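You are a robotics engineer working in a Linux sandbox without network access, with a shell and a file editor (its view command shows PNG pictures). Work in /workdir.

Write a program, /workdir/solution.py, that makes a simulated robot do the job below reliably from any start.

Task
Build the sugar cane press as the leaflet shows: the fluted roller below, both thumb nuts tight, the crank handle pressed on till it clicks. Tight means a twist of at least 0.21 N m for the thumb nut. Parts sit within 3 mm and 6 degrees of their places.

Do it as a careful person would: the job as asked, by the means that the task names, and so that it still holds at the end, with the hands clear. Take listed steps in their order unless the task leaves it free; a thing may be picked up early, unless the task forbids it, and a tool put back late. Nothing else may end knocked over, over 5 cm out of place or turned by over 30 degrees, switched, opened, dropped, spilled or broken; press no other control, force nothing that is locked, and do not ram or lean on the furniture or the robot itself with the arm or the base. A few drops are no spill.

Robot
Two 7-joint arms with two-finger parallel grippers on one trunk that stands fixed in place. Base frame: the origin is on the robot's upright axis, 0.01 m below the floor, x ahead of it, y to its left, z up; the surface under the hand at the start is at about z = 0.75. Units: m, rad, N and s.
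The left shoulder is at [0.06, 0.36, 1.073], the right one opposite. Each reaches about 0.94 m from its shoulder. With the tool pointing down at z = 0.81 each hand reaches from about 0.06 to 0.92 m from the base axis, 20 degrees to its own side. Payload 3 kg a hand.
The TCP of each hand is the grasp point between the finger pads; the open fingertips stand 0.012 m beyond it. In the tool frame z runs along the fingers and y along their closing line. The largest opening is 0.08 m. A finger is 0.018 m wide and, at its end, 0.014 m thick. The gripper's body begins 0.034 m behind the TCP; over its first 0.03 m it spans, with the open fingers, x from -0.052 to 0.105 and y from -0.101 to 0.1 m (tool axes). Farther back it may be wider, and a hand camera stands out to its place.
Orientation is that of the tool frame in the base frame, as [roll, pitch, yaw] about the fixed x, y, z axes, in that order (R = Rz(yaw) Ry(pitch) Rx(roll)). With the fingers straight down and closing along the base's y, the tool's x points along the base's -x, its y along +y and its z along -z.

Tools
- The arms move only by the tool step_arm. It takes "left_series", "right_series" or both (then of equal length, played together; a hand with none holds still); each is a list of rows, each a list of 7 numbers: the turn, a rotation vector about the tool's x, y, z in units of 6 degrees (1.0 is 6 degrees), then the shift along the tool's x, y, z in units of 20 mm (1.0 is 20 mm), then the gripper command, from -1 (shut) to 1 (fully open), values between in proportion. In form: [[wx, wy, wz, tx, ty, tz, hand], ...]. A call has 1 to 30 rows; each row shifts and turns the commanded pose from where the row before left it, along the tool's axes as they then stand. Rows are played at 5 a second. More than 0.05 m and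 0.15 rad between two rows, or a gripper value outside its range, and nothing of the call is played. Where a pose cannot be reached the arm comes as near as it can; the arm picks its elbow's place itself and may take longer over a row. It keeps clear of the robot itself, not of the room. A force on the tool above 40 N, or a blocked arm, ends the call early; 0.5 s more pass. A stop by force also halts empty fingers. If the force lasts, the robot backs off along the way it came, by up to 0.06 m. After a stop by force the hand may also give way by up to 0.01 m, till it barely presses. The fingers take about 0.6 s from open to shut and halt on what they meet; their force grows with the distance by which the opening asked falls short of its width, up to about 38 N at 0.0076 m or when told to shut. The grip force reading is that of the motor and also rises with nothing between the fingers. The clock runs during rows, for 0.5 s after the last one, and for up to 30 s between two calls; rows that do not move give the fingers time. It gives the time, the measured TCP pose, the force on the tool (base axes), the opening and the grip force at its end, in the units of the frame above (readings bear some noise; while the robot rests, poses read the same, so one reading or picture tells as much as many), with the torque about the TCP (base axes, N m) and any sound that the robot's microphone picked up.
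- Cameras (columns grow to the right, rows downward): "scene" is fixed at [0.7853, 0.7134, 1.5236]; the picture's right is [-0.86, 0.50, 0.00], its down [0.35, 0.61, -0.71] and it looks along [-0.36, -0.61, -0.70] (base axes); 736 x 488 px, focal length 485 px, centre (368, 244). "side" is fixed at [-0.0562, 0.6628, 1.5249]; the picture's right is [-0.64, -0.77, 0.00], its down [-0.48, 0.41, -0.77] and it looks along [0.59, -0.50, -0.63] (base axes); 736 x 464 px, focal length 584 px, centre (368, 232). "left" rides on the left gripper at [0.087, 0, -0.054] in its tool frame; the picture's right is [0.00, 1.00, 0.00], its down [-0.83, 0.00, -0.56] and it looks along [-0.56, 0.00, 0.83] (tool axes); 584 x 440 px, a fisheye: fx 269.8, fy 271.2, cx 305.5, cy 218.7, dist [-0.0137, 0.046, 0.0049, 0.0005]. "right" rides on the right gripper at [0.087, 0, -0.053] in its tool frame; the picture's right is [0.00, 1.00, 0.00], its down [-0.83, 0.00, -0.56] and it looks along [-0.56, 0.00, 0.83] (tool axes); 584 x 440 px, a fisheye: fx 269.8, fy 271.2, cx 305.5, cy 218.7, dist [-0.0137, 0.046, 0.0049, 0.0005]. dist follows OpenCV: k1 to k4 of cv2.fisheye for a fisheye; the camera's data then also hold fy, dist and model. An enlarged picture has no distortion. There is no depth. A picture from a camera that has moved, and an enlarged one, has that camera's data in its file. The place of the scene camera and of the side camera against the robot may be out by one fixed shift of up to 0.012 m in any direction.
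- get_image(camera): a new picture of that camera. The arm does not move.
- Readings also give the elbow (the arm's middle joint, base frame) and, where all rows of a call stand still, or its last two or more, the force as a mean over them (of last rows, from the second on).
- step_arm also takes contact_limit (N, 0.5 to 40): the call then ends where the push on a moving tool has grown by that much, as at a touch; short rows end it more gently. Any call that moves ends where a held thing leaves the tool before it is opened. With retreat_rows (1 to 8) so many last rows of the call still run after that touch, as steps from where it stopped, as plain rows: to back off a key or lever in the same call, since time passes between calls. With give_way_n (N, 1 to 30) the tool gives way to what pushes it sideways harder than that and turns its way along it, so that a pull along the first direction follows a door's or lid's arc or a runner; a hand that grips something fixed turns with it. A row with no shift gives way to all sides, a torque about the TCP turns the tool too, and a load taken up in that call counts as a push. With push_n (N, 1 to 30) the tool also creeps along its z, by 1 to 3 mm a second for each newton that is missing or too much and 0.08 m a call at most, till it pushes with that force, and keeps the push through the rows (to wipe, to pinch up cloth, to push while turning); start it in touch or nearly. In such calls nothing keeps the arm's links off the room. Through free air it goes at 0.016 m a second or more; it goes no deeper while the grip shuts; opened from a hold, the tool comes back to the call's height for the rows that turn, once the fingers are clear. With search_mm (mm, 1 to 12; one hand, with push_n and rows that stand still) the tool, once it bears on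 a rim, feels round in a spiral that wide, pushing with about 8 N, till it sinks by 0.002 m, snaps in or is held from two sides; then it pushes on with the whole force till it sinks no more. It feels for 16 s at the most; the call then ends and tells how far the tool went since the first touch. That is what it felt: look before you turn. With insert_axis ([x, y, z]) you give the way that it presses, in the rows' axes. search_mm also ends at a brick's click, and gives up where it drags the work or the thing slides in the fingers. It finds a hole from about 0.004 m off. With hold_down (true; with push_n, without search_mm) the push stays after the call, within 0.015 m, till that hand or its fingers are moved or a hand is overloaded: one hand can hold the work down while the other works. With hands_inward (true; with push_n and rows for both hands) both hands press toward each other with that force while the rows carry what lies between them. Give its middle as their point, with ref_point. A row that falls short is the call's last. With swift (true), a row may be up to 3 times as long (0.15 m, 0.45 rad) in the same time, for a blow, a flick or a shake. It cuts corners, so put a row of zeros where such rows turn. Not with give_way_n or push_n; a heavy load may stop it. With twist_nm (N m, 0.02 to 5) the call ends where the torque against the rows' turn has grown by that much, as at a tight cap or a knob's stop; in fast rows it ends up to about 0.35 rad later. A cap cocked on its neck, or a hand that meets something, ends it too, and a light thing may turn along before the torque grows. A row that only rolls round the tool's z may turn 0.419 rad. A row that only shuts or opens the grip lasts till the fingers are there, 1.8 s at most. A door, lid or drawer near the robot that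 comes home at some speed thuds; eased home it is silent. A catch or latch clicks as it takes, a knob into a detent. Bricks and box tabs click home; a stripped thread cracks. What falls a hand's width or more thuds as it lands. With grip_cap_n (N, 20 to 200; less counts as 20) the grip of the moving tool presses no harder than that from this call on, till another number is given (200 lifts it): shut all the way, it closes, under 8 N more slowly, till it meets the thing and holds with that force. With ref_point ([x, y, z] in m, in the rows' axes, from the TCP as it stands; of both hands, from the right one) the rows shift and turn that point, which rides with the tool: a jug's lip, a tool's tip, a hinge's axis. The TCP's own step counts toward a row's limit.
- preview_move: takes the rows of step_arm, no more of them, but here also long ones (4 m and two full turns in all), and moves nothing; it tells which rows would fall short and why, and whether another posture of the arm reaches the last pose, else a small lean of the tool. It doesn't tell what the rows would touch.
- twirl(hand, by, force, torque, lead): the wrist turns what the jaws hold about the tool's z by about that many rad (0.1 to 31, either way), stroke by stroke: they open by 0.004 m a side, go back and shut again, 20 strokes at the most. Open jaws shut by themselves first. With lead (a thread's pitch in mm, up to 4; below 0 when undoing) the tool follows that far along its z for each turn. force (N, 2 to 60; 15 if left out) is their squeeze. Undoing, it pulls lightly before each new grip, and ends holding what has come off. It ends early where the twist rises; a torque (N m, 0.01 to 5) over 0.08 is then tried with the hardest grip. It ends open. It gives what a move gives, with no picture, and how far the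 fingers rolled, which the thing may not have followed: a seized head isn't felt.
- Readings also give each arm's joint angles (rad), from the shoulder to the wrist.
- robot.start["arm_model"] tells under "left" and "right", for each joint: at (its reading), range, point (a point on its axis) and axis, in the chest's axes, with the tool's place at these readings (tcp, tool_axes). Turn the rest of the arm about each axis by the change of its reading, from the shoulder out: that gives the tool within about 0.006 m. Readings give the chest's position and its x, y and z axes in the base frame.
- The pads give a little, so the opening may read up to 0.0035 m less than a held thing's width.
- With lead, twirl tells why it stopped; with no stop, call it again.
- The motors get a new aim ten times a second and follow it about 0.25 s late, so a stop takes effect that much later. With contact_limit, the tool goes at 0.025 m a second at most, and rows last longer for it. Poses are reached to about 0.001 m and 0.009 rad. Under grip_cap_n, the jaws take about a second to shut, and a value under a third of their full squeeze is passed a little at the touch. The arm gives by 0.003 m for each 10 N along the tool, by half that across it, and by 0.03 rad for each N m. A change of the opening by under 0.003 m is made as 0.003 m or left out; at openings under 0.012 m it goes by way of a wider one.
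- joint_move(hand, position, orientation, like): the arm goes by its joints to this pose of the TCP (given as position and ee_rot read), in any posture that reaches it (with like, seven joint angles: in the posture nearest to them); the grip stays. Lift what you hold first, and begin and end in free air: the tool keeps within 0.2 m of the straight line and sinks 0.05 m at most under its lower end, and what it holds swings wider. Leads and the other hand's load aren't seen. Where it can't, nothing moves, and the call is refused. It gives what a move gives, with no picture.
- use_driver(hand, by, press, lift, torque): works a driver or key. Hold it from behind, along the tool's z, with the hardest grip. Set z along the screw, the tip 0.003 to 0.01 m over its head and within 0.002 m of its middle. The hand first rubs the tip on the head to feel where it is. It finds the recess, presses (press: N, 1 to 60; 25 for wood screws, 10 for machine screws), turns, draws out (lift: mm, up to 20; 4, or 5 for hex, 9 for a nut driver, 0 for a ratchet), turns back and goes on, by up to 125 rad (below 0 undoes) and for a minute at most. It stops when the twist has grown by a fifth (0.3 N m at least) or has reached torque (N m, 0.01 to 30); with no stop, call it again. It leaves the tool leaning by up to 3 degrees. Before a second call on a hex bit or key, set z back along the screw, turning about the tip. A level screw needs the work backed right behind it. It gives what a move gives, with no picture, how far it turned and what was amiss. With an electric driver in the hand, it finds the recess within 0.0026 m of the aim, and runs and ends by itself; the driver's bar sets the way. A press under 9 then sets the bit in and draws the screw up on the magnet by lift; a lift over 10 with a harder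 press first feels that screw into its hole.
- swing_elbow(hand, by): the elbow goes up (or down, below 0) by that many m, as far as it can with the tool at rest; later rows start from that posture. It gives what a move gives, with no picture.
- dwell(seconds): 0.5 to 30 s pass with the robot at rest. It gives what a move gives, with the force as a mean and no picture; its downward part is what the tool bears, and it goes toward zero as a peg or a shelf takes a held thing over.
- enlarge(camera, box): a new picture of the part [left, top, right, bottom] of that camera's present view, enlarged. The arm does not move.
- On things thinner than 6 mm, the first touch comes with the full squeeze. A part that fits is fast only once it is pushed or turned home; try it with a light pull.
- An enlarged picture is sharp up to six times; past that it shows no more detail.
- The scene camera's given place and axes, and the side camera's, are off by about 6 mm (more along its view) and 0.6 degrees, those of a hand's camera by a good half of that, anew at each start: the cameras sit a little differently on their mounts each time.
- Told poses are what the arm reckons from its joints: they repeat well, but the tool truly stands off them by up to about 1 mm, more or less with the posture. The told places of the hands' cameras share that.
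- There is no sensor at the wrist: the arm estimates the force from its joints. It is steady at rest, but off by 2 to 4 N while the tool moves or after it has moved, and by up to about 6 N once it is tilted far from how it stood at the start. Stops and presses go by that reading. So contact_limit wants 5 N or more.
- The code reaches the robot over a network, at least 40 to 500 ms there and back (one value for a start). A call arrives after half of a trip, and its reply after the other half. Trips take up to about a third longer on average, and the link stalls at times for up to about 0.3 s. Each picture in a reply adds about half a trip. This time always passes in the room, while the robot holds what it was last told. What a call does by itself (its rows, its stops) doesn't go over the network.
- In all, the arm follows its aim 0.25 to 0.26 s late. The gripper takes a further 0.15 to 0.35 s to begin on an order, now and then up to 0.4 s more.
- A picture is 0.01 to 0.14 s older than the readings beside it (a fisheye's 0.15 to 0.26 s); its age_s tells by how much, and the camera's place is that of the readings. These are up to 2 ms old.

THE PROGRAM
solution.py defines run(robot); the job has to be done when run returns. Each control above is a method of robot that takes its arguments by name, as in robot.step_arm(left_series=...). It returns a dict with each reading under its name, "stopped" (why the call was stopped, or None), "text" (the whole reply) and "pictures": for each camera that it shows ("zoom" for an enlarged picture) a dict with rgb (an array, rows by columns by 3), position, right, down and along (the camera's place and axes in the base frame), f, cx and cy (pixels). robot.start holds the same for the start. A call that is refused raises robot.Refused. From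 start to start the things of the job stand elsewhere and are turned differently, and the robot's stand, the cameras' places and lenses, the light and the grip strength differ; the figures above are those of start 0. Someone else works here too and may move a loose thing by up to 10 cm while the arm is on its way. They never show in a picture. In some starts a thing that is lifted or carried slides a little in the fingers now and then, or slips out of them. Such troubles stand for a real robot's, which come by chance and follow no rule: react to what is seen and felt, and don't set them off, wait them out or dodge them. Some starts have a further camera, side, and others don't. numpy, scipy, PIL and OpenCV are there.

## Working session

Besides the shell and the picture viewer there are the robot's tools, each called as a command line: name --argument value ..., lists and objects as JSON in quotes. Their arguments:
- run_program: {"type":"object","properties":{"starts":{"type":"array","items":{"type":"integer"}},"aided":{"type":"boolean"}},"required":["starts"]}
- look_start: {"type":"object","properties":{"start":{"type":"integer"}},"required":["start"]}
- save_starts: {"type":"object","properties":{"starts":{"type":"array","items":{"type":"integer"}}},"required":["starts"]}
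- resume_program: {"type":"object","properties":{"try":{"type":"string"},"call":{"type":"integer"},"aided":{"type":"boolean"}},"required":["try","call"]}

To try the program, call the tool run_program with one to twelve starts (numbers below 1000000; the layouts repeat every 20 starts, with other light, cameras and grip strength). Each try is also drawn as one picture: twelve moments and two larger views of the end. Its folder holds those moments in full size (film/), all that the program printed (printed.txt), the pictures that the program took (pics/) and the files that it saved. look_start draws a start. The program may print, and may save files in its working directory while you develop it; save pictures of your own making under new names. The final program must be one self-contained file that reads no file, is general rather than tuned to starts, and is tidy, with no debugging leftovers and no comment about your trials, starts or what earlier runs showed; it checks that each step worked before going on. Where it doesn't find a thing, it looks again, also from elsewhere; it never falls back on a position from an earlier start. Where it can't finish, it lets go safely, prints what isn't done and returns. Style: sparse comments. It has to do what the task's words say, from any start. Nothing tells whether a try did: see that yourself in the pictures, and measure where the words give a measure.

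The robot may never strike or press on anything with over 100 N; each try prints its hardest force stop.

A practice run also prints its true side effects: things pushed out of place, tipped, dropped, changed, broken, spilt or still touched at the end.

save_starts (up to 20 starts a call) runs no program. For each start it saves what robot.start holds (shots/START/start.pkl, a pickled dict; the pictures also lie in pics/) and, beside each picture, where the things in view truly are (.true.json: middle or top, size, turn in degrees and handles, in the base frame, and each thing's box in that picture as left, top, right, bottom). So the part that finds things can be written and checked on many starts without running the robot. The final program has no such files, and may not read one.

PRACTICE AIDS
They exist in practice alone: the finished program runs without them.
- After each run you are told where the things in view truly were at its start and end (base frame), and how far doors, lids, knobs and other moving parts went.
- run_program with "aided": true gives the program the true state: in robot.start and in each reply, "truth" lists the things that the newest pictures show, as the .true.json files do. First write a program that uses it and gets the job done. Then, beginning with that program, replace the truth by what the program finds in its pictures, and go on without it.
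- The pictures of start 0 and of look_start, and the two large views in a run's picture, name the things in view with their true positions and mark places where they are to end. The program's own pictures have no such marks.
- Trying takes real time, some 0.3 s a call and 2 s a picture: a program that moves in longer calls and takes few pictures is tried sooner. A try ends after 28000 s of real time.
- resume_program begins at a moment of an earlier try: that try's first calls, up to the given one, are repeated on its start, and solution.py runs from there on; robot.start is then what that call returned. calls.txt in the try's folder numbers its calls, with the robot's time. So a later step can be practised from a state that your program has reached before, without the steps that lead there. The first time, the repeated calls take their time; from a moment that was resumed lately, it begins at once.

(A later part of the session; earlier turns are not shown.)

```bash
cd /workdir; for R in $(ls -d runs/* | tail -3); do echo $R; sed -E 's/([0-9]\.[0-9]{2})[0-9]+/\1/g' $R/log.txt | tr -s ' '; done
```

```text
runs/008_start0
over right 0.55 -0.1 0 0.0 True
frame (array([0.51, 0.00, 0.74]), np.float64(4.41), np.float64(0.85)) 2.99
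cal right (0, 5) 0.0 True
 q [ 0.48 0.40 0.25 1.40 -0.08 1.59 0.05] [[ 0.68 0.39 0. 1.4 -0. 1.6 -0. ]]
cal right (-60, 35) 0.0 True
 q [ 0.63 -0.07 0.29 2.13 -0.28 1.02 1.43] [[ 0.94 -0.08 -0. 2.15 -0.31 1.02 1.45]]
cal right (0, 45) 0.25 True
 q [ 0.78 -0.53 -0.12 2.77 -0.11 0.45 0.07] [[ 0.68 -0.53 -0. 2.78 0. 0.45 -0. ]]
cal right (60, 35) 0.0 True
 q [ 1.15 -0.10 -0.70 2.14 0.22 0.99 -1.39] [[ 0.43 -0.07 0. 2.14 0.31 1.02 -1.45]]
calibrated right [514.89 6.07 750.97 ] [-0.02 -0.12 4.52] [-1.95 0.28 -6.47 -3.95 -1.68 -2.32] 11.87
over right 0.39 -0.04 0 0.0 True
over right 0.63 -0.04 1 0.0 True
over right 0.63 -0.28 0 0.0 True
over right 0.41 -0.30 0 0.0 True
cal left (0, 5) 0.0 True
 q [ 0.40 0.37 0.32 1.43 -0.10 1.59 0.07 ] [[ 0.66 0.36 -0. 1.43 -0. 1.6 -0. ]]
cal left (-60, 35) 0.0 True
 q [ 0.14 -0.10 0.25 2.15 0.33 1.04 -1.47] [[ 0.41 -0.1 0. 2.16 0.31 1.03 -1.45]]
cal left (0, 45) 0.20 True
 q [ 0.17 -0.64 0.53 2.75 0.58 0.56 -0.41] [[ 0.66 -0.57 -0. 2.79 0. 0.48 -0. ]]
cal left (60, 35) 0.0 True
 q [-0.53 -0.53 1.30 2.16 0.30 1.02 0.99] [[ 0.92 -0.1 -0. 2.16 -0.31 1.03 1.45]]
calibrated left [514.72 5.99 749.69] [-0.01 -0.13 4.50] [ 3.78 -1.84 -0.22 0.96 7.05 4.30] 29.57
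over left 0.38 0.17 0 0.0 True
over left 0.62 0.19 0 0.0 True
over left 0.60 0.43 0 0.0 True
over left 0.36 0.41 0 0.0 True
runs/008_start16
over right 0.55 -0.1 0 0.0 True
frame (array([ 0.72, -0.16, 0.73]), np.float64(1.91), np.float64(0.69)) 3.21
cal right (0, 15) 0.0 True
 q [ 0.16 0.46 0.15 1.34 -0.06 1.40 0.03] [[ 0.28 0.46 -0. 1.35 -0. 1.41 -0. ]]
cal right (-60, 35) 0.0 True
 q [ 0.44 0.23 0.05 1.77 -0.31 1.06 1.40] [[ 0.5 0.23 -0.01 1.78 -0.3 1.06 1.39]]
cal right (0, 45) 0.34 True
 q [ 0.35 -0.17 -0.07 2.48 -0.03 0.38 0.02] [[ 0.28 -0.17 -0. 2.48 0. 0.38 -0. ]]
cal right (60, 35) 0.0 True
 q [ 0.27 0.24 -0.21 1.76 0.35 1.08 -1.42] [[ 0.07 0.24 0.01 1.77 0.3 1.06 -1.4 ]]
calibrated right [ 722.55 -164.17 735.68] [-0.04 0.09 1.85] [ 2.68 0.79 -0.72 -4.81 -2.46 1.13 ] 12.39
over right 0.60 -0.20 0 0.0 True
over right 0.84 -0.22 3 0.0 True
over right 0.83 -0.46 2 0.08 True
over right 0.61 -0.46 0 0.0 True
cal left (0, 25) 0.16 True
 q [ 0.58 0.85 0.17 0.75 -0.12 1.44 0.04 ] [[ 0.67 0.83 -0. 0.78 0. 1.42 -0. ]]
cal left (-60, 45) 0.0 True
 q [ 0.11 0.78 0.48 1.09 0.09 1.18 -1.29] [[ 0.39 0.74 0.02 1.08 0.45 1.23 -1.44]]
cal left (0, 45) 0.0 True
 q [ 0.45 0.26 0.22 1.92 -0.11 0.49 0.07] [[ 0.67 0.26 0. 1.92 0. 0.51 -0. ]]
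cal left (60, 45) 0.0 True
 q [ 0.96 0.73 -0.05 1.08 -0.42 1.22 1.43] [[ 0.94 0.74 -0.02 1.08 -0.45 1.23 1.44]]
calibrated left [ 723.71 -164.50 736.37] [0.02 0.02 1.80 ] [ 1.34 0.12 -0.26 1.38 -3.70 -6.13] 31.80
over left 0.59 0.01 1 0.0 True
over left 0.83 0.01 3 0.0 True
over left 0.83 0.25 2 0.05 True
over left 0.59 0.25 0 0.0 True
runs/008_start3
over right 0.55 -0.1 0 0.0 True
frame (array([ 0.52, -0.22, 0.74 ]), np.float64(-4.66), np.float64(0.89)) 3.22
cal right (0, 5) 0.0 True
 q [ 0.12 0.06 0.16 1.86 -0.00 1.45 0.00] [[ 0.29 0.07 0. 1.86 -0. 1.46 -0. ]]
cal right (-60, 35) 0.0 True
 q [ 0.16 -0.39 0.40 2.44 -0.13 0.99 1.37] [[ 0.59 -0.36 0. 2.44 -0.31 1.02 1.51]]
cal right (0, 35) 0.07 True
 q [ 0.39 -0.7 -0.10 2.75 -0.09 0.82 0.07 ] [[ 0.29 -0.7 -0. 2.76 0. 0.81 -0. ]]
cal right (60, 35) 0.0 True
 q [ 0.73 -0.47 -0.69 2.44 -0.03 0.98 -1.23] [[-0.01 -0.36 -0. 2.43 0.31 1.02 -1.51]]
calibrated right [ 528.73 -226.91 742.95] [ 0.01 0.07 -4.25] [-1.02 -1.61 -0.35 0.06 -8.67 -9.91] 12.00
over right 0.40 -0.25 0 0.0 True
over right 0.64 -0.29 0 0.0 True
over right 0.60 -0.53 0 0.0 True
over right 0.38 -0.51 0 0.0 True
cal left (0, 15) 0.28 True
 q [ 0.85 0.81 0.09 0.73 -0.07 1.66 0.02] [[ 0.9 0.81 0. 0.74 -0. 1.66 -0. ]]
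cal left (-60, 35) 0.0 True
 q [ 0.44 0.44 0.32 1.47 0.12 1.13 -1.26] [[ 0.7 0.43 0.01 1.47 0.28 1.16 -1.34]]
cal left (0, 45) 0.19 True
 q [ 0.6 -0.01 0.29 2.26 0.02 0.43 -0.01] [[ 0.9 -0.01 0. 2.26 0. 0.44 -0. ]]
cal left (60, 35) 0.0 True
 q [ 0.89 0.44 0.24 1.47 -0.39 1.18 1.40] [[ 1.1 0.43 -0.01 1.48 -0.28 1.16 1.34]]
calibrated left [ 529.82 -226.33 743.21] [ 0.08 -0.03 -4.24] [-0.34 0.34 -4.04 -1.66 2.29 -1.86] 30.89
over left 0.42 -0.03 0 0.0 True
over left 0.66 -0.05 2 0.0 True
over left 0.68 0.18 1 0.0 True
over left 0.44 0.20 0 0.0 True
```

```bash
cd /workdir && ls && wc -l src/*.py && cat src/a_geom.py
```

```text
core.py
eye0.pkl
lib0.py
measure.py
mont.py
pics
runs
shots
solution.py
src
start0
starts.txt
t1.py
tile.py
tr.py
tri.py
  235 src/a_geom.py
  133 src/b_parts.py
  270 src/c_vision.py
  183 src/d_arm.py
   54 src/x_collect.py
  875 total
"""Builds the sugar cane press in the leaflet's order, guided by edge models of its parts."""
import itertools

import cv2
import numpy as np
from scipy.optimize import least_squares
from scipy.spatial.transform import Rotation

MM = 0.001
DEG = np.pi / 180
HANDS = ("left", "right")


# ---------------------------------------------------------------- poses

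def spin(vector):
    return Rotation.from_rotvec(vector).as_matrix()


def spin_of(matrix):
    return Rotation.from_matrix(matrix).as_rotvec()


def pose(position=(0, 0, 0), turn=np.eye(3)):
    T = np.eye(4)
    T[:3, :3], T[:3, 3] = turn, position
    return T


def shift(x=0.0, y=0.0, z=0.0):
    return pose((x, y, z))


def rx(angle):
    return pose(turn=spin((angle, 0, 0)))


def ry(angle):
    return pose(turn=spin((0, angle, 0)))


def rz(angle):
    return pose(turn=spin((0, 0, angle)))


def inv(T):
    return pose(-T[:3, :3].T @ T[:3, 3], T[:3, :3].T)


def carry(T, points):
    return np.asarray(points) @ T[:3, :3].T + T[:3, 3]


def nudged(T, step):
    """T shifted by step[:3] and turned by step[3:] about its own origin, both in the outer axes."""
    return pose(T[:3, 3] + step[:3], spin(step[3:]) @ T[:3, :3])


def offset(A, B):
    """The nudge that takes A to B."""
    return np.r_[B[:3, 3] - A[:3, 3], spin_of(B[:3, :3] @ A[:3, :3].T)]


def apart(A, B):
    step = offset(A, B)
    return np.linalg.norm(step[:3]), np.linalg.norm(step[3:])


def heading(T):
    return np.arctan2(T[1, 0], T[0, 0])


def unit(v):
    return v / np.maximum(np.linalg.norm(v, axis=-1, keepdims=True), 1e-12)


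def dot(a, b):
    return np.einsum("...i,...i->...", a, b)


DOWN = ry(np.pi)


# ---------------------------------------------------------------- solid models

class Prism:
    """Outlines (mm; holes run clockwise) drawn out along one axis."""

    def __init__(self, loops, lo, hi, axis=2, bevel=0.0):
        self.loops = [np.asarray(loop, float) * MM for loop in loops]
        self.lo, self.hi = sorted((lo * MM, hi * MM))
        self.bevel = bevel * MM
        self.order = [(axis + 1) % 3, (axis + 2) % 3, axis]
        self.corner = np.vstack(self.loops)
        self.side = np.vstack([np.roll(loop, -1, 0) - loop for loop in self.loops])
        self.least, self.most = self.corner.min(0), self.corner.max(0)

    def edges(self, spacing):
        """Rows of point, tangent, the two faces' normals, smoothness and bevel."""
        rows, up, back = [], np.array([0, 0, 1.0]), np.argsort(self.order)

        def add(a, b, at, n1, n2, smooth):
            for t in at:
                vectors = (a + t * (b - a), unit(b - a), n1, n2)
                rows.append(np.r_[np.concatenate([v[back] for v in vectors]), smooth, self.bevel * (not smooth)])

        def spread(length):
            n = max(1, round(length / spacing))
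            return (np.arange(n) + 0.5) / n

        for loop in self.loops:
            sides = np.roll(loop, -1, 0) - loop
            normals = unit(np.c_[sides[:, 1], -sides[:, 0], 0 * sides[:, 0]])
            for i, (a, side, normal) in enumerate(zip(loop, sides, normals)):
                length = np.linalg.norm(side)
                smooth = normal @ normals[i - 1] > 0.9
                if not smooth or i % max(1, round(spacing / length)) == 0:
                    for z, cap in ((self.lo, -up), (self.hi, up)):
                        add(np.r_[a, z], np.r_[a + side, z], spread(length), normal, cap, False)
                if sides[i - 1] @ normal[:2] > 0:
                    add(np.r_[a, self.lo], np.r_[a, self.hi], spread(self.hi - self.lo), normal, normals[i - 1], smooth)
        return np.array(rows)

    def crossings(self, start, way):
        gap = self.corner - start[:, None]
        det = way[:, None, 0] * self.side[:, 1] - way[:, None, 1] * self.side[:, 0] + 1e-20
        t = (gap[..., 0] * self.side[:, 1] - gap[..., 1] * self.side[:, 0]) / det
        s = (gap[..., 0] * way[:, None, 1] - gap[..., 1] * way[:, None, 0]) / det
        return ((t > 0) & (t < 1) & (s >= 0) & (s < 1)).sum(1)

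    def encloses(self, flat):
        return self.crossings(flat, np.tile([1.0, 0.37], (len(flat), 1))) % 2 == 1

    def blocks(self, a, b):
        """Whether each segment from a to b passes through the solid."""
        way = (b - a)[:, self.order]
        a = a[:, self.order]
        ends = (np.array([[self.lo], [self.hi]]) - a[:, 2]) / (way[:, 2] + 1e-15)
        t0, t1 = np.maximum(ends.min(0), 0), np.minimum(ends.max(0), 1)
        p, q = a[:, :2] + t0[:, None] * way[:, :2], a[:, :2] + t1[:, None] * way[:, :2]
        hit = (t0 < t1) & (np.maximum(p, q) > self.least).all(1) & (np.minimum(p, q) < self.most).all(1)
        if hit.any():
            hit[hit] = (self.crossings(p[hit], (q - p)[hit]) > 0) | self.encloses(p[hit])
        return hit

    def distance(self, points, reach):
        """The least distance of the points from the solid (below 0 inside), or reach if that is less."""
        p = points[:, self.order]
        along = np.maximum(self.lo - p[:, 2], p[:, 2] - self.hi)
        near = (along < reach) & (np.maximum(self.least - p[:, :2], p[:, :2] - self.most).max(1) < reach)
        if not near.any():
            return reach
        flat, along = p[near, :2], along[near]
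        gap = flat[:, None] - self.corner
        t = np.clip(dot(gap, self.side) / dot(self.side, self.side), 0, 1)
        across = np.linalg.norm(gap - t[..., None] * self.side, axis=2).min(1) * (1 - 2 * self.encloses(flat))
        outside = np.hypot(np.maximum(along, 0), np.maximum(across, 0))
        return min(reach, (outside + np.minimum(np.maximum(along, across), 0)).min())


def arc(u, v, radius, start=0.0, end=352.5, step=7.5):
    angles = np.linspace(start, end, round(abs(end - start) / step) + 1) * DEG
    return list(zip(u + radius * np.cos(angles), v + radius * np.sin(angles)))


def rect(u0, u1, v0, v1):
    (u0, u1), (v0, v1) = sorted((u0, u1)), sorted((v0, v1))
    return [(u0, v0), (u1, v0), (u1, v1), (u0, v1)]


def rounded(u, v, radius):
    corners = ((1, 1), (-1, 1), (-1, -1), (1, -1))
    return [p for k, (a, b) in enumerate(corners)
            for p in arc(a * (u - radius), b * (v - radius), radius, 90 * k, 90 * k + 90, 15)]


def box(x0, x1, y0, y1, z0, z1, bevel=0.0):
    return Prism([rect(x0, x1, y0, y1)], z0, z1, bevel=bevel)


def disc(x, y, radius, z0, z1, bevel=0.0):
    return Prism([arc(x, y, radius)], z0, z1, bevel=bevel)


def shaft(radius, y0, y1, x=0.0, bevel=0.0):
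    return Prism([arc(0, x, radius)], y0, y1, axis=1, bevel=bevel)


class Model:
    """A union of prisms, with points along its edges."""

    def __init__(self, solids, spacing=2.03):
        self.solids = solids
        rows = []
        for solid in solids:
            edges = solid.edges(spacing * MM)
            point, n1, n2 = edges[:, :3], edges[:, 6:9], edges[:, 9:12]
            buried = np.zeros(len(edges), bool)
            for probe in (point + (n1 - 0.5 * n2) * 0.2 * MM, point + (n2 - 0.5 * n1) * 0.2 * MM):
                for other in solids:
                    if other is not solid:
                        buried |= other.blocks(probe, probe + 1e-7)
            rows.append(edges[~buried])
        rows = np.vstack(rows)
        self.point, self.tangent, self.n1, self.n2 = (rows[:, k:k + 3] for k in (0, 3, 6, 9))
        self.smooth, self.bevel = rows[:, 12] > 0, rows[:, 13:]
        self.middle = (self.point.min(0) + self.point.max(0)) / 2
        self.radius = np.linalg.norm(self.point - self.middle, axis=1).max()

    def hides(self, points, eye):
        hidden = np.zeros(len(points), bool)
        for solid in self.solids:
            hidden[~hidden] = solid.blocks(points[~hidden], eye[None])
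        return hidden

    def outline(self, eye):
        """Index, place and is-a-silhouette of the edge points that can be seen from eye."""
        sight = unit(eye - self.point)
        f1, f2 = dot(self.n1, sight), dot(self.n2, sight)
        rim = (f1 > 0) != (f2 > 0)
        index = np.flatnonzero(rim | (~self.smooth & (np.minimum(f1, f2) > 0.06)))
        both = self.n1[index] + self.n2[index]
        free = ~self.hides(self.point[index] + both * 0.05 * MM, eye)
        index, both = index[free], both[free]
        out = unit(np.cross(self.tangent[index], sight[index]))
        out = np.where(rim[index, None], out * np.sign(dot(out, both))[:, None], unit(both))
        return index, self.point[index] + self.bevel[index] * (out - both), rim[index]

    def distance(self, points, reach):
        points = points[np.linalg.norm(points - self.middle, axis=1) < self.radius + max(reach, 0)]
        for solid in self.solids if len(points) else ():
            reach = solid.distance(points, reach)
        return reach
```

```bash
cd /workdir && cat src/b_parts.py
```

```text
# ---------------------------------------------------------------- the kit (mm)
# Press axes: x from the feed plate to the back, y from the crank along the rollers, z up from the table.

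SIGNS = list(itertools.product((1, -1), repeat=2))


def frame_solids():
    solids = [box(-79.9, 79.9, -94.9, 94.9, 0, 8, 3)]
    for a, b in SIGNS:
        solids += [disc(67 * a, 82 * b, 4.5, 8, 9.5), box(13.15 * a, 26.9 * a, 60.03 * b, 69.97 * b, 8, 157.3, 1.1),
                   box(-46 + 3.25 * a, -46 + 7.3 * a, 45.1 * b, 58.95 * b, 8, 99.8)]
    saddle = [(8, -19), (79.9, -19)] + arc(79.9, 0, 7.35, 270, 90, 15) + [(79.9, 19), (8, 19)]
    for a in (1, -1):
        solids += [disc(20 * a, 65 * a, 3, 157.3, 180, 1), box(66.7 * a, 71.3 * a, -30, 30, 8, 13.5, 0.5),
                   Prism([saddle], 54 * a, 76 * a, axis=1),
                   box(-49.25, -42.75, 54 * a, 58.95 * a, 8, 96.1), box(-49.25, -42.75, 45.1 * a, 54 * a, 8, 56)]
    return solids


def block_solids(height, saddle):
    top = arc(0, height, 7.37, 360, 180, 15) if saddle else []
    core = [(-12.55, 0)] + arc(0, 0, 7.37, 180, 0, 15) + [(12.55, 0), (12.55, height)] + top + [(-12.55, height)]
    cheeks = [box(12.55 * a, 19 * a, 5.7 * b, 11 * b, 0, height, 0.87) for a, b in SIGNS]
    return [Prism([[(z, x) for x, z in core[::-1]]], -11, 11, axis=1)] + cheeks


def roller_solids(radius, reach):
    return [shaft(radius, -39.4, 39.4, bevel=0.5), shaft(11, -52, 52, bevel=1), shaft(6.9, -reach, 76, bevel=0.5)]


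FRAME = Model(frame_solids())
ROLLER_REST = Model([box(-75, 75, -35, 35, 0, 7)] + [box(43 * a + 16 * b, 43 * a + 22 * b, -35, 35, 7, 13) for a, b in SIGNS])
PLATE_REST = Model([box(-25, 25, -45, 45, 0, 6, 0.5)] + [box(3 * a, 12 * a, -45, 45, 6, 24, 1) for a in (1, -1)])
LEAFLET = Model([Prism([[(0, -96), (265, 53), (0, 96)]], -210, 210, axis=1)], 6.1)

HALF_TURN = [np.eye(4), rz(np.pi)]
ROLLS = [ry(a * DEG) for a in range(0, 360, 15)]


def flipped(symmetries, height):
    return symmetries + [S @ shift(z=height * MM) @ rx(np.pi) for S in symmetries]


class Kind:
    """A sort of part: its shape, symmetries, seats in the press and the ways it can lie on the table."""

    def __init__(self, name, solids, spacing, symmetries, seats, faces, tone=None):
        self.name, self.model, self.symmetries, self.tone = name, Model(solids, spacing), symmetries, tone
        self.seats = [pose(np.array(seat) * MM) for seat in seats]
        self.faces = [(shift(z=height * MM) @ turn, period * DEG) for turn, height, period in faces]


UPRIGHT, ON_SIDE, ON_END, UPTURNED = np.eye(4), rx(np.pi / 2), ry(np.pi / 2), rx(np.pi)

PAN = Kind("juice pan",
           [Prism([rounded(64.9, 40.9, 7.5), rounded(63.6, 39.6, 6.2)[::-1]], 0, 27.5),
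            Prism([rounded(63.6, 39.6, 6.2)], 0, 1.5)],
           2.03, HALF_TURN, [(0, 0, 8)], [(UPRIGHT, 0, 180)])
FLUTED = Kind("fluted roller", roller_solids(23.7, 96) + [shaft(4.8, -111, -96, bevel=1)],
              1.53, [np.eye(4)], [(0, 0, 79.6)], [(UPRIGHT, 31.2, 360), (UPRIGHT, 23.7, 360)])
SMOOTH = Kind("smooth roller", roller_solids(24, 76),
              1.53, HALF_TURN, [(0, 0, 132.6)], [(UPRIGHT, 31.2, 180), (UPRIGHT, 23.7, 180)])
TALL = Kind("tall block", block_solids(53, True), 1.03, flipped(HALF_TURN, 53), [(0, 65, 80), (0, -65, 80)],
            [(UPRIGHT, 0, 180), (ON_SIDE, 11, 180), (ON_END, 19, 180)], "pale")
SHORT = Kind("short block", block_solids(23.6, False), 1.03, HALF_TURN, [(0, 65, 133), (0, -65, 133)],
             [(UPRIGHT, 0, 180), (ON_SIDE, 11, 360), (ON_END, 19, 360), (UPTURNED, 23.6, 180)], "brass")
BRIDGE = Kind("top bridge",
              [Prism([rect(-28, 28, -80, 80), arc(20, 65, 3.85)[::-1], arc(-20, -65, 3.85)[::-1]], 0, 8),
               box(-7, 7, -29.8, 29.8, 8, 26, 2.5)],
              1.53, HALF_TURN, [(0, 0, 157.3)], [(UPRIGHT, 0, 180)], "red")
NUT = Kind("thumb nut", [disc(0, 0, 13.9, 6.5, 20.2, 2), disc(0, 0, 8.9, 0, 6.5)],
           1.03, [rz(a * DEG) for a in range(0, 360, 30)], [(20, 65, 165.3), (-20, -65, 165.3)],
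           [(UPRIGHT, 0, 1), (UPTURNED, 20.2, 1), (ON_SIDE, 13.9, 360)], "black")
PLATE = Kind("feed plate",
             [Prism([rect(-52, 52, 0, 100), arc(20, 50.2, 14)[::-1], arc(-20, 50.2, 14)[::-1]], -2.5, 2.5, axis=0)],
             2.03, flipped(HALF_TURN, 100), [(-46, 0, 56)], [(UPRIGHT, 6, 180), (ON_END, 2.5, 180)])
CRANK = Kind("crank handle",
             [shaft(12, -26, 0, bevel=1), box(0, 58, -26, -20, -8, 8, 0.8), shaft(12, -70, -26, x=50, bevel=4)],
             1.03, ROLLS, [(0, -96, 79.6)], [(UPRIGHT, 12, 360), (UPTURNED, 12, 360)])
ORDER = [PAN, FLUTED, TALL, SMOOTH, SHORT, BRIDGE, NUT, PLATE, CRANK]


class Thing:
    def __init__(self, model, T, kind=None, score=0.0):
        self.model, self.T, self.kind, self.score = model, T, kind, score

    @property
    def middle(self):
        return carry(self.T, self.model.middle)

    def points(self, every=1):
        return carry(self.T, self.model.point[::every])

    def distance(self, points, reach):
        return self.model.distance(carry(inv(self.T), points), reach)


# ---------------------------------------------------------------- the gripper (mm, tool axes)

def finger_solids(width, grown=0.0):
    g, y = grown, width / MM / 2
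    loop = [(y, 12 + g), (y, -6.5 - g), (y + 9 - g, -7.5 - g), (y + 11 - g, -34), (y + 25.5 + g, -34),
            (y + 25.5 + g, -22), (y + 14.5 + g, -6), (y + 14.5 + g, 12 + g)]
    return [Prism([outline], -9.3 - g, 9.3 + g, axis=0) for outline in (loop, [(-u, v) for u, v in loop[::-1]])]


def lattice(x0, x1, y0, y1, z0, z1, step):
    """Points over the faces of a box."""
    axes = [np.linspace(a, b, int(np.ceil((b - a) / step)) + 1) for a, b in ((x0, x1), (y0, y1), (z0, z1))]
    points = np.stack(np.meshgrid(*axes), -1).reshape(-1, 3)
    return points[((points == points.min(0)) | (points == points.max(0))).any(1)] * MM


HAND_BODY = np.vstack([
    lattice(-20, 20, -101, 101, -46, -34, 5), lattice(-24, 24, -101, 101, -70, -58, 12),
    lattice(-30, 30, -101, 101, -125, -85, 14), lattice(-52, -28, -22, 22, -79, -45, 6),
    carry(shift(0.088, 0, -0.0655) @ ry(-34.4 * DEG), lattice(-12.5, 12.5, -11.5, 11.5, -12.5, 12.5, 5)),
    carry(shift(0.052, 0, -0.080) @ ry(-24 * DEG), lattice(-28, 28, -5, 5, -5, 5, 5)),
    [(x * MM, y * MM, -z * MM) for z in range(105, 260, 12) for x, y in arc(0, 0, 45, end=345, step=15)],
    carry(rz(45 * DEG), lattice(40, 90, -28, 28, -140, -105, 12))])


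def finger_points(width):
    pad = np.vstack([lattice(-9, 9, 0, 14.5, -6.5, 12, 4), lattice(-10, 10, 14, 20, -15, -14, 4),
                     lattice(-10.5, 10.5, 12, 25.5, -34, -22, 5)]) + [0, width / 2, 0]
    return np.vstack([pad, pad * [1, -1, 1]])


def hand_screen(T, width):
    """The parts of the hand that hide things from its camera."""
    return Thing(Model(finger_solids(width, 1.5) + [box(-22, 22, -101, 101, -90, -32)], 50), T)
```

```bash
cd /workdir && cat src/c_vision.py
```

```text
# ---------------------------------------------------------------- seeing

def edge_field(lab, blur):
    """Per pixel, the direction of the colour edge as (cos, sin) of twice its angle, scaled by its clarity."""
    gx, gy = cv2.Scharr(lab, -1, 1, 0) / 32, cv2.Scharr(lab, -1, 0, 1) / 32
    xx, yy, xy = (cv2.GaussianBlur(dot(a, b), (0, 0), blur) for a, b in ((gx, gx), (gy, gy), (gx, gy)))
    return np.dstack([xx - yy, 2 * xy]) / (xx + yy + 1.6 ** 2)[..., None]


def sample(image, pixels, how=cv2.INTER_LINEAR):
    pixels = pixels.astype(np.float32)
    return cv2.remap(image, pixels[..., 0], pixels[..., 1], how)


def grid(**axes):
    """All nudges over the given (half range, step) of x, y, z, rx, ry, rz."""
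    spans = [axes.get(name, (0, 1)) for name in ("x", "y", "z", "rx", "ry", "rz")]
    values = [np.arange(-round(half / step), round(half / step) + 1) * step for half, step in spans]
    return np.stack(np.meshgrid(*values), -1).reshape(-1, 6).astype(float)


def in_axes(turn):
    return np.kron(np.eye(2), turn)


class View:
    """An undistorted picture; mount is the camera's offset from its told place, shared by all its views."""

    def __init__(self, picture, mount, screen=None):
        u, _, v = np.linalg.svd(np.c_[picture["right"], picture["down"], picture["along"]])
        self.told, self.mount, self.screen = pose(picture["position"], u @ v), mount, screen
        self.f, self.centre = picture["f"], np.array([picture["cx"], picture["cy"]]) - 0.5
        lab = cv2.cvtColor(np.asarray(picture["rgb"], np.float32) / 255, cv2.COLOR_RGB2Lab)
        self.lab = cv2.GaussianBlur(lab, (0, 0), 0.7)
        self.size = np.array(lab.shape[1::-1])
        self.fields = {}

    @property
    def T(self):
        return self.told @ pose(self.mount[:3], spin(self.mount[3:]))

    def project(self, points):
        local = carry(inv(self.T), points)
        return local[..., :2] / np.maximum(local[..., 2:], 1e-3) * self.f + self.centre

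    def shows(self, points, border=3):
        pixels = self.project(points)
        return ((pixels > border) & (pixels < self.size - 1 - border)).all(-1)

    def pixel_size(self, point):
        return max(carry(inv(self.T), point)[2], 0.03) / self.f

    def field(self, level):
        if level not in self.fields:
            lab = self.lab
            for _ in range(level):
                lab = cv2.pyrDown(lab)
            self.fields[level] = edge_field(lab / np.float32(1.25 ** level), 0.7)
        return self.fields[level]

    def nearest_edges(self, pixels, normals, reach):
        """Signed distance along each normal to the likeliest edge, and that edge's clarity."""
        steps = np.arange(-np.ceil(reach) - 1, np.ceil(reach) + 1.01, 0.5)
        line = pixels[:, None] + steps[:, None] * normals[:, None]
        beside = (normals[:, ::-1] * [1.5, -1.5])[:, None]
        colours = sum(sample(self.lab, line + k * beside, cv2.INTER_CUBIC) for k in (-1, 0, 1)) / 3
        slope, steps = np.linalg.norm(colours[:, 2:] - colours[:, :-2], axis=2), steps[2:-2]
        before, here, after = slope[:, :-2], slope[:, 1:-1], slope[:, 2:]
        merit = ((here > before) & (here >= after)) * here ** 0.7 * np.exp(-0.5 * (steps / (0.6 * reach)) ** 2)
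        best = np.arange(len(pixels)), merit.argmax(1)
        a, b, c = before[best], here[best], after[best]
        distance = steps[best[1]] + 0.5 * np.clip(0.5 * (a - c) / (a - 2 * b + c - 1e-9), -1, 1)
        return distance, np.clip((b - 0.8) / 2.2, 0, 1) * (merit[best] > 0)


class Outline:
    """The edge points of a model that one view can show."""

    def __init__(self, model, T, view, screens=(), most=700):
        self.view, eye = view, view.T[:3, 3]
        index, points, rim = model.outline(carry(inv(T), eye))
        keep = view.shows(carry(T, points))
        for screen in [*screens, *filter(None, [view.screen])]:
            to_screen = inv(screen.T)
            keep[keep] = ~screen.model.hides(carry(to_screen @ T, points[keep]), carry(to_screen, eye))
        sight = unit(carry(inv(T), eye) - points)
        length = np.linalg.norm(np.cross(model.tangent[index], sight), axis=1)
        self.share = keep.mean()
        keep = np.flatnonzero(keep & (length > 0.15))
        keep = keep[::len(keep) // most + 1]
        self.points, self.tangents = points[keep], model.tangent[index[keep]]
        self.weights = np.where(rim[keep], 1, 0.4) * length[keep]
        self.pixel = view.pixel_size(carry(T, self.points.mean(0) if len(keep) else model.middle))

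    def placed(self, T):
        points = carry(T, self.points)
        pixels = self.view.project(points)
        along = unit(self.view.project(carry(T, self.points + 1e-4 * self.tangents)) - pixels)
        return points, pixels, along[:, ::-1] * [-1, 1]


def outlines(model, T, views, screens=(), most=700):
    found = [Outline(model, T, view, screens, most) for view in views]
    return [outline for outline in found if len(outline.points) >= 15]


def sweep(model, T, views, steps, grain, screens=(), pivot=None):
    """The best of many trial nudges of T about the pivot; grain is how far apart they lie."""
    pivot = carry(T, model.middle) if pivot is None else pivot
    turns, total = spin(steps[:, 3:]), np.zeros(len(steps))
    for outline in outlines(model, T, views, screens, 250):
        points, _, n = outline.placed(T)
        level = int(np.clip(np.round(np.log2(grain / outline.pixel / 2)), 0, 4))
        pixels = outline.view.project((points - pivot) @ turns.transpose(0, 2, 1) + pivot + steps[:, None, :3])
        wanted = np.c_[n[:, 0] ** 2 - n[:, 1] ** 2, 2 * n[:, 0] * n[:, 1]]
        total += dot(sample(outline.view.field(level), pixels / 2 ** level), wanted) @ outline.weights
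    best = np.argmax(total - 1e-6 * np.abs(steps).sum(1))
    return pose(pivot + steps[best, :3], turns[best]) @ pose(-pivot) @ T


def fit(model, T, views, spread, reach, screens=(), axes=np.eye(3), expected=None):
    """Pulls the model onto the edges within reach. Gives its pose, the share of edges met and their information."""
    expected = T if expected is None else expected
    prior = in_axes(axes) @ np.diag(1 / np.square(spread)) @ in_axes(axes).T
    for k, scale in enumerate((1, 0.8, 0.6, 0.45, 0.3, 0.2, 0, 0)):
        if k in (0, 3):
            seen = outlines(model, T, views, screens)
        information, pull, met, count = np.zeros((6, 6)), np.zeros(6), 0.0, 1e-9
        for outline in seen:
            view = outline.view
            window = max(2.5, max(reach * scale, 0.6 * MM) / outline.pixel)
            points, pixels, normals = outline.placed(T)
            miss, clarity = view.nearest_edges(pixels, normals, window)
            slope = np.stack([dot(view.project(points + 1e-6 * e) - pixels, normals) for e in np.eye(3)], 1) / 1e-6
            rows = np.c_[slope, np.cross(points - T[:3, 3], slope)]
            weight = outline.weights * clarity / (1 + (2.5 * miss / window) ** 2) ** 2 / (0.5 * window) ** 2
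            information += rows.T @ (rows * weight[:, None])
            pull += rows.T @ (weight * miss)
            if scale == 0:
                field = sample(view.field(0), (pixels + miss[:, None] * normals)[None])[0]
                wanted = np.c_[normals[:, 0] ** 2 - normals[:, 1] ** 2, 2 * normals[:, 0] * normals[:, 1]]
                met += outline.weights @ (clarity * (np.abs(miss) < 0.6 * window) * (dot(unit(field), wanted) > 0.75))
                count += outline.weights.sum()
        T = nudged(T, np.linalg.solve(information + prior, pull + prior @ offset(T, expected)))
    return T, met / count, information


ON_TABLE = np.array([0.02, 0.02, 0.0004, 0.002, 0.002, 0.3])
LOOSE = np.array([0.01, 0.01, 0.01, 0.02, 0.02, 0.1])


class Chart:
    """Edges of several views, drawn on level planes over the table, for finding shapes anywhere on it."""
    CELL, BINS = 1.5 * MM, 12

    def __init__(self, views, table):
        self.table, self.sheets, self.layers = table, [], {}
        fine = self.CELL / 2
        for view in views:
            eye = view.T[:3, 3]
            rays = np.c_[(np.array(SIGNS).clip(0) * view.size - view.centre) / view.f, np.ones(4)] @ view.T[:3, :3].T
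            corners = eye[:2] + np.clip(rays[:, :2] / np.maximum(-rays[:, 2:], 0.05), -1.1, 1.1) * (eye[2] - table)
            origin = corners.min(0)
            x, y = np.meshgrid(*(np.arange(a, b + 4 * fine, fine) for a, b in zip(origin, corners.max(0))))
            points = np.dstack([x, y, np.full_like(x, table)])
            valid = view.shows(points[::2, ::2], 5)
            if view.screen:
                to_screen = inv(view.screen.T)
                valid[valid] = ~view.screen.model.hides(carry(to_screen, points[::2, ::2][valid]), carry(to_screen, eye))
            field = cv2.pyrDown(edge_field(sample(view.lab, view.project(points)), 1.0))
            slant = np.hypot(x - eye[0], y - eye[1])[::2, ::2] / (eye[2] - table)
            weight = (valid / (0.15 + slant ** 2)).astype(np.float32)
            self.sheets.append((np.dstack([field * weight[..., None], weight]), origin, eye))
        self.origin = np.min([origin for _, origin, _ in self.sheets], 0)
        far = np.max([origin + np.array(sheet.shape[1::-1]) * self.CELL for sheet, origin, _ in self.sheets], 0)
        self.size = tuple(int(n) for n in (far - self.origin) / self.CELL)

    def layer(self, level):
        """For each edge direction, how well it is met at level * 4 mm over the table."""
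        if level not in self.layers:
            total = 0
            for sheet, origin, eye in self.sheets:
                scale = 1 - level * 4 * MM / (eye[2] - self.table)
                corner = (eye[:2] + (origin - eye[:2]) * scale - self.origin) / self.CELL
                total = total + cv2.warpAffine(sheet, np.c_[np.eye(2) * scale, corner], self.size)
            field = total[..., :2] / (total[..., 2:] + 1e-3)
            angles = np.arange(self.BINS, dtype=np.float32) * np.float32(2 * np.pi / self.BINS)
            self.layers[level] = [np.maximum(100 * (field[..., 0] * np.cos(a) + field[..., 1] * np.sin(a)), -40)
                                  .astype(np.int8) for a in angles]
        return self.layers[level]

    def candidates(self, model, face, period, count):
        """The likeliest poses of a model that lies on the given face."""
        face = shift(*-carry(face, model.middle)[:2]) @ face
        index, points, rim = model.outline(carry(inv(face), [0.002, 0.003, 5.0]))
        points, tangents = carry(face, points), model.tangent[index] @ face[:3, :3].T
        keep = np.flatnonzero(rim & (np.abs(tangents[:, 2]) < 0.9))
        angles = np.arctan2(tangents[keep, 1], tangents[keep, 0]) + np.pi / 2
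        rarity = np.cumsum((np.cos(2 * (angles[:, None] - angles)) > 0.5).sum(1) ** -0.6)
        chosen = np.searchsorted(rarity, (np.arange(64) + 0.5) / 64 * rarity[-1])
        points, angles = points[keep[chosen]], angles[chosen]
        radius = np.hypot(*points[:, :2].T).max()
        pad, (width, height) = int(radius / self.CELL) + 2, self.size
        yaws = np.linspace(0, period, int(np.ceil(period / min(9 * DEG, 2.6 * self.CELL / radius))), endpoint=False)
        best, turn = np.full((height, width), -9999, np.int16), np.zeros((height, width), np.int16)
        layers = [self.layer(round(z / (4 * MM))) for z in points[:, 2]]
        for k, yaw in enumerate(yaws):
            total = np.zeros((height + 2 * pad, width + 2 * pad), np.int16)
            cells = pad - np.round(carry(rz(yaw), points)[:, :2] / self.CELL).astype(int)
            bins = np.round((angles + yaw) * self.BINS / np.pi).astype(int) % self.BINS
            for (u, v), b, layer in zip(cells, bins, layers):
                total[v:v + height, u:u + width] += layer[b]
            total = total[pad:-pad, pad:-pad]
            np.copyto(turn, k, where=total > best)
            np.maximum(best, total, out=best)
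        found = []
        for _ in range(count):
            v, u = np.unravel_index(best.argmax(), best.shape)
            found.append(shift(*(self.origin + np.array([u, v]) * self.CELL), self.table) @ rz(yaws[turn[v, u]]) @ face)
            cv2.circle(best, (int(u), int(v)), 10, -9999, -1)
        return found


def best_views(model, T, views, count=3):
    points = carry(T, model.point[::9])
    merit = [view.shows(points).mean() - np.linalg.norm(view.T[:3, 3] - T[:3, 3]) for view in views]
    ranked = [views[k] for k in np.argsort(merit)[::-1][:count]]
    return [view for view in ranked if view.shows(points).mean() > 0.7]


def find_frame(views, table):
    """The press frame in any of the views, or None; the table's height need only be roughly known."""
    found = []
    for view in views:
        for T in Chart([view], table).candidates(FRAME, UPRIGHT, np.pi, 3):
            for S in HALF_TURN:
                sight = unit(T[:3, 3] - view.T[:3, 3])
                steps = grid(x=(0.008, 0.002), y=(0.008, 0.002), z=(0.03, 0.01), rz=(3 * DEG, 1.5 * DEG))
                steps[:, :2] += steps[:, 2:3] * sight[:2] / sight[2]
                trial, score, _ = fit(FRAME, sweep(FRAME, T @ S, [view], steps, 0.003), [view], LOOSE, 0.004)
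                found.append(Thing(FRAME, trial, score=score * view.shows(carry(trial, FRAME.point[::9])).mean()))
    best = max(found, key=lambda thing: thing.score)
    return best if best.score > 0.4 else None


def calibrate(frame, views, mount):
    """Sets the camera's mount from views of the frame. Gives the frame's pose, or None if they don't agree."""
    sightings = []
    for view in views:
        steps = grid(x=(0.02, 0.002), y=(0.02, 0.002), z=(0.016, 0.008)) @ in_axes(view.T[:3, :3]).T
        T, score, information = fit(FRAME, sweep(FRAME, frame, [view], steps, 0.003), [view], LOOSE, 0.004)
        T, score, information = fit(FRAME, T, [view], LOOSE, 0.002)
        if score > 0.35:
            doubt = np.linalg.inv(information) * 4 + np.diag(np.square([3e-4] * 3 + [1e-3] * 3))
            sightings.append((view.told, inv(view.T) @ T, np.linalg.cholesky(np.linalg.inv(doubt)).T))
    if len(sightings) < 3:
        return None

    def misfit(x):
        camera = pose(x[:3], spin(x[3:6]))
        errors = [weight @ offset(nudged(frame, x[6:]), told @ camera @ seen) for told, seen, weight in sightings]
        return np.concatenate(errors + [x[:3] / 0.005, x[3:6] / 0.008])

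    solution = least_squares(misfit, np.zeros(12), loss="soft_l1", f_scale=2.0, x_scale=MM)
    if np.median(np.abs(solution.fun)) > 2:
        return None
    mount[:] = solution.x[:6]
    return nudged(frame, solution.x[6:])
```

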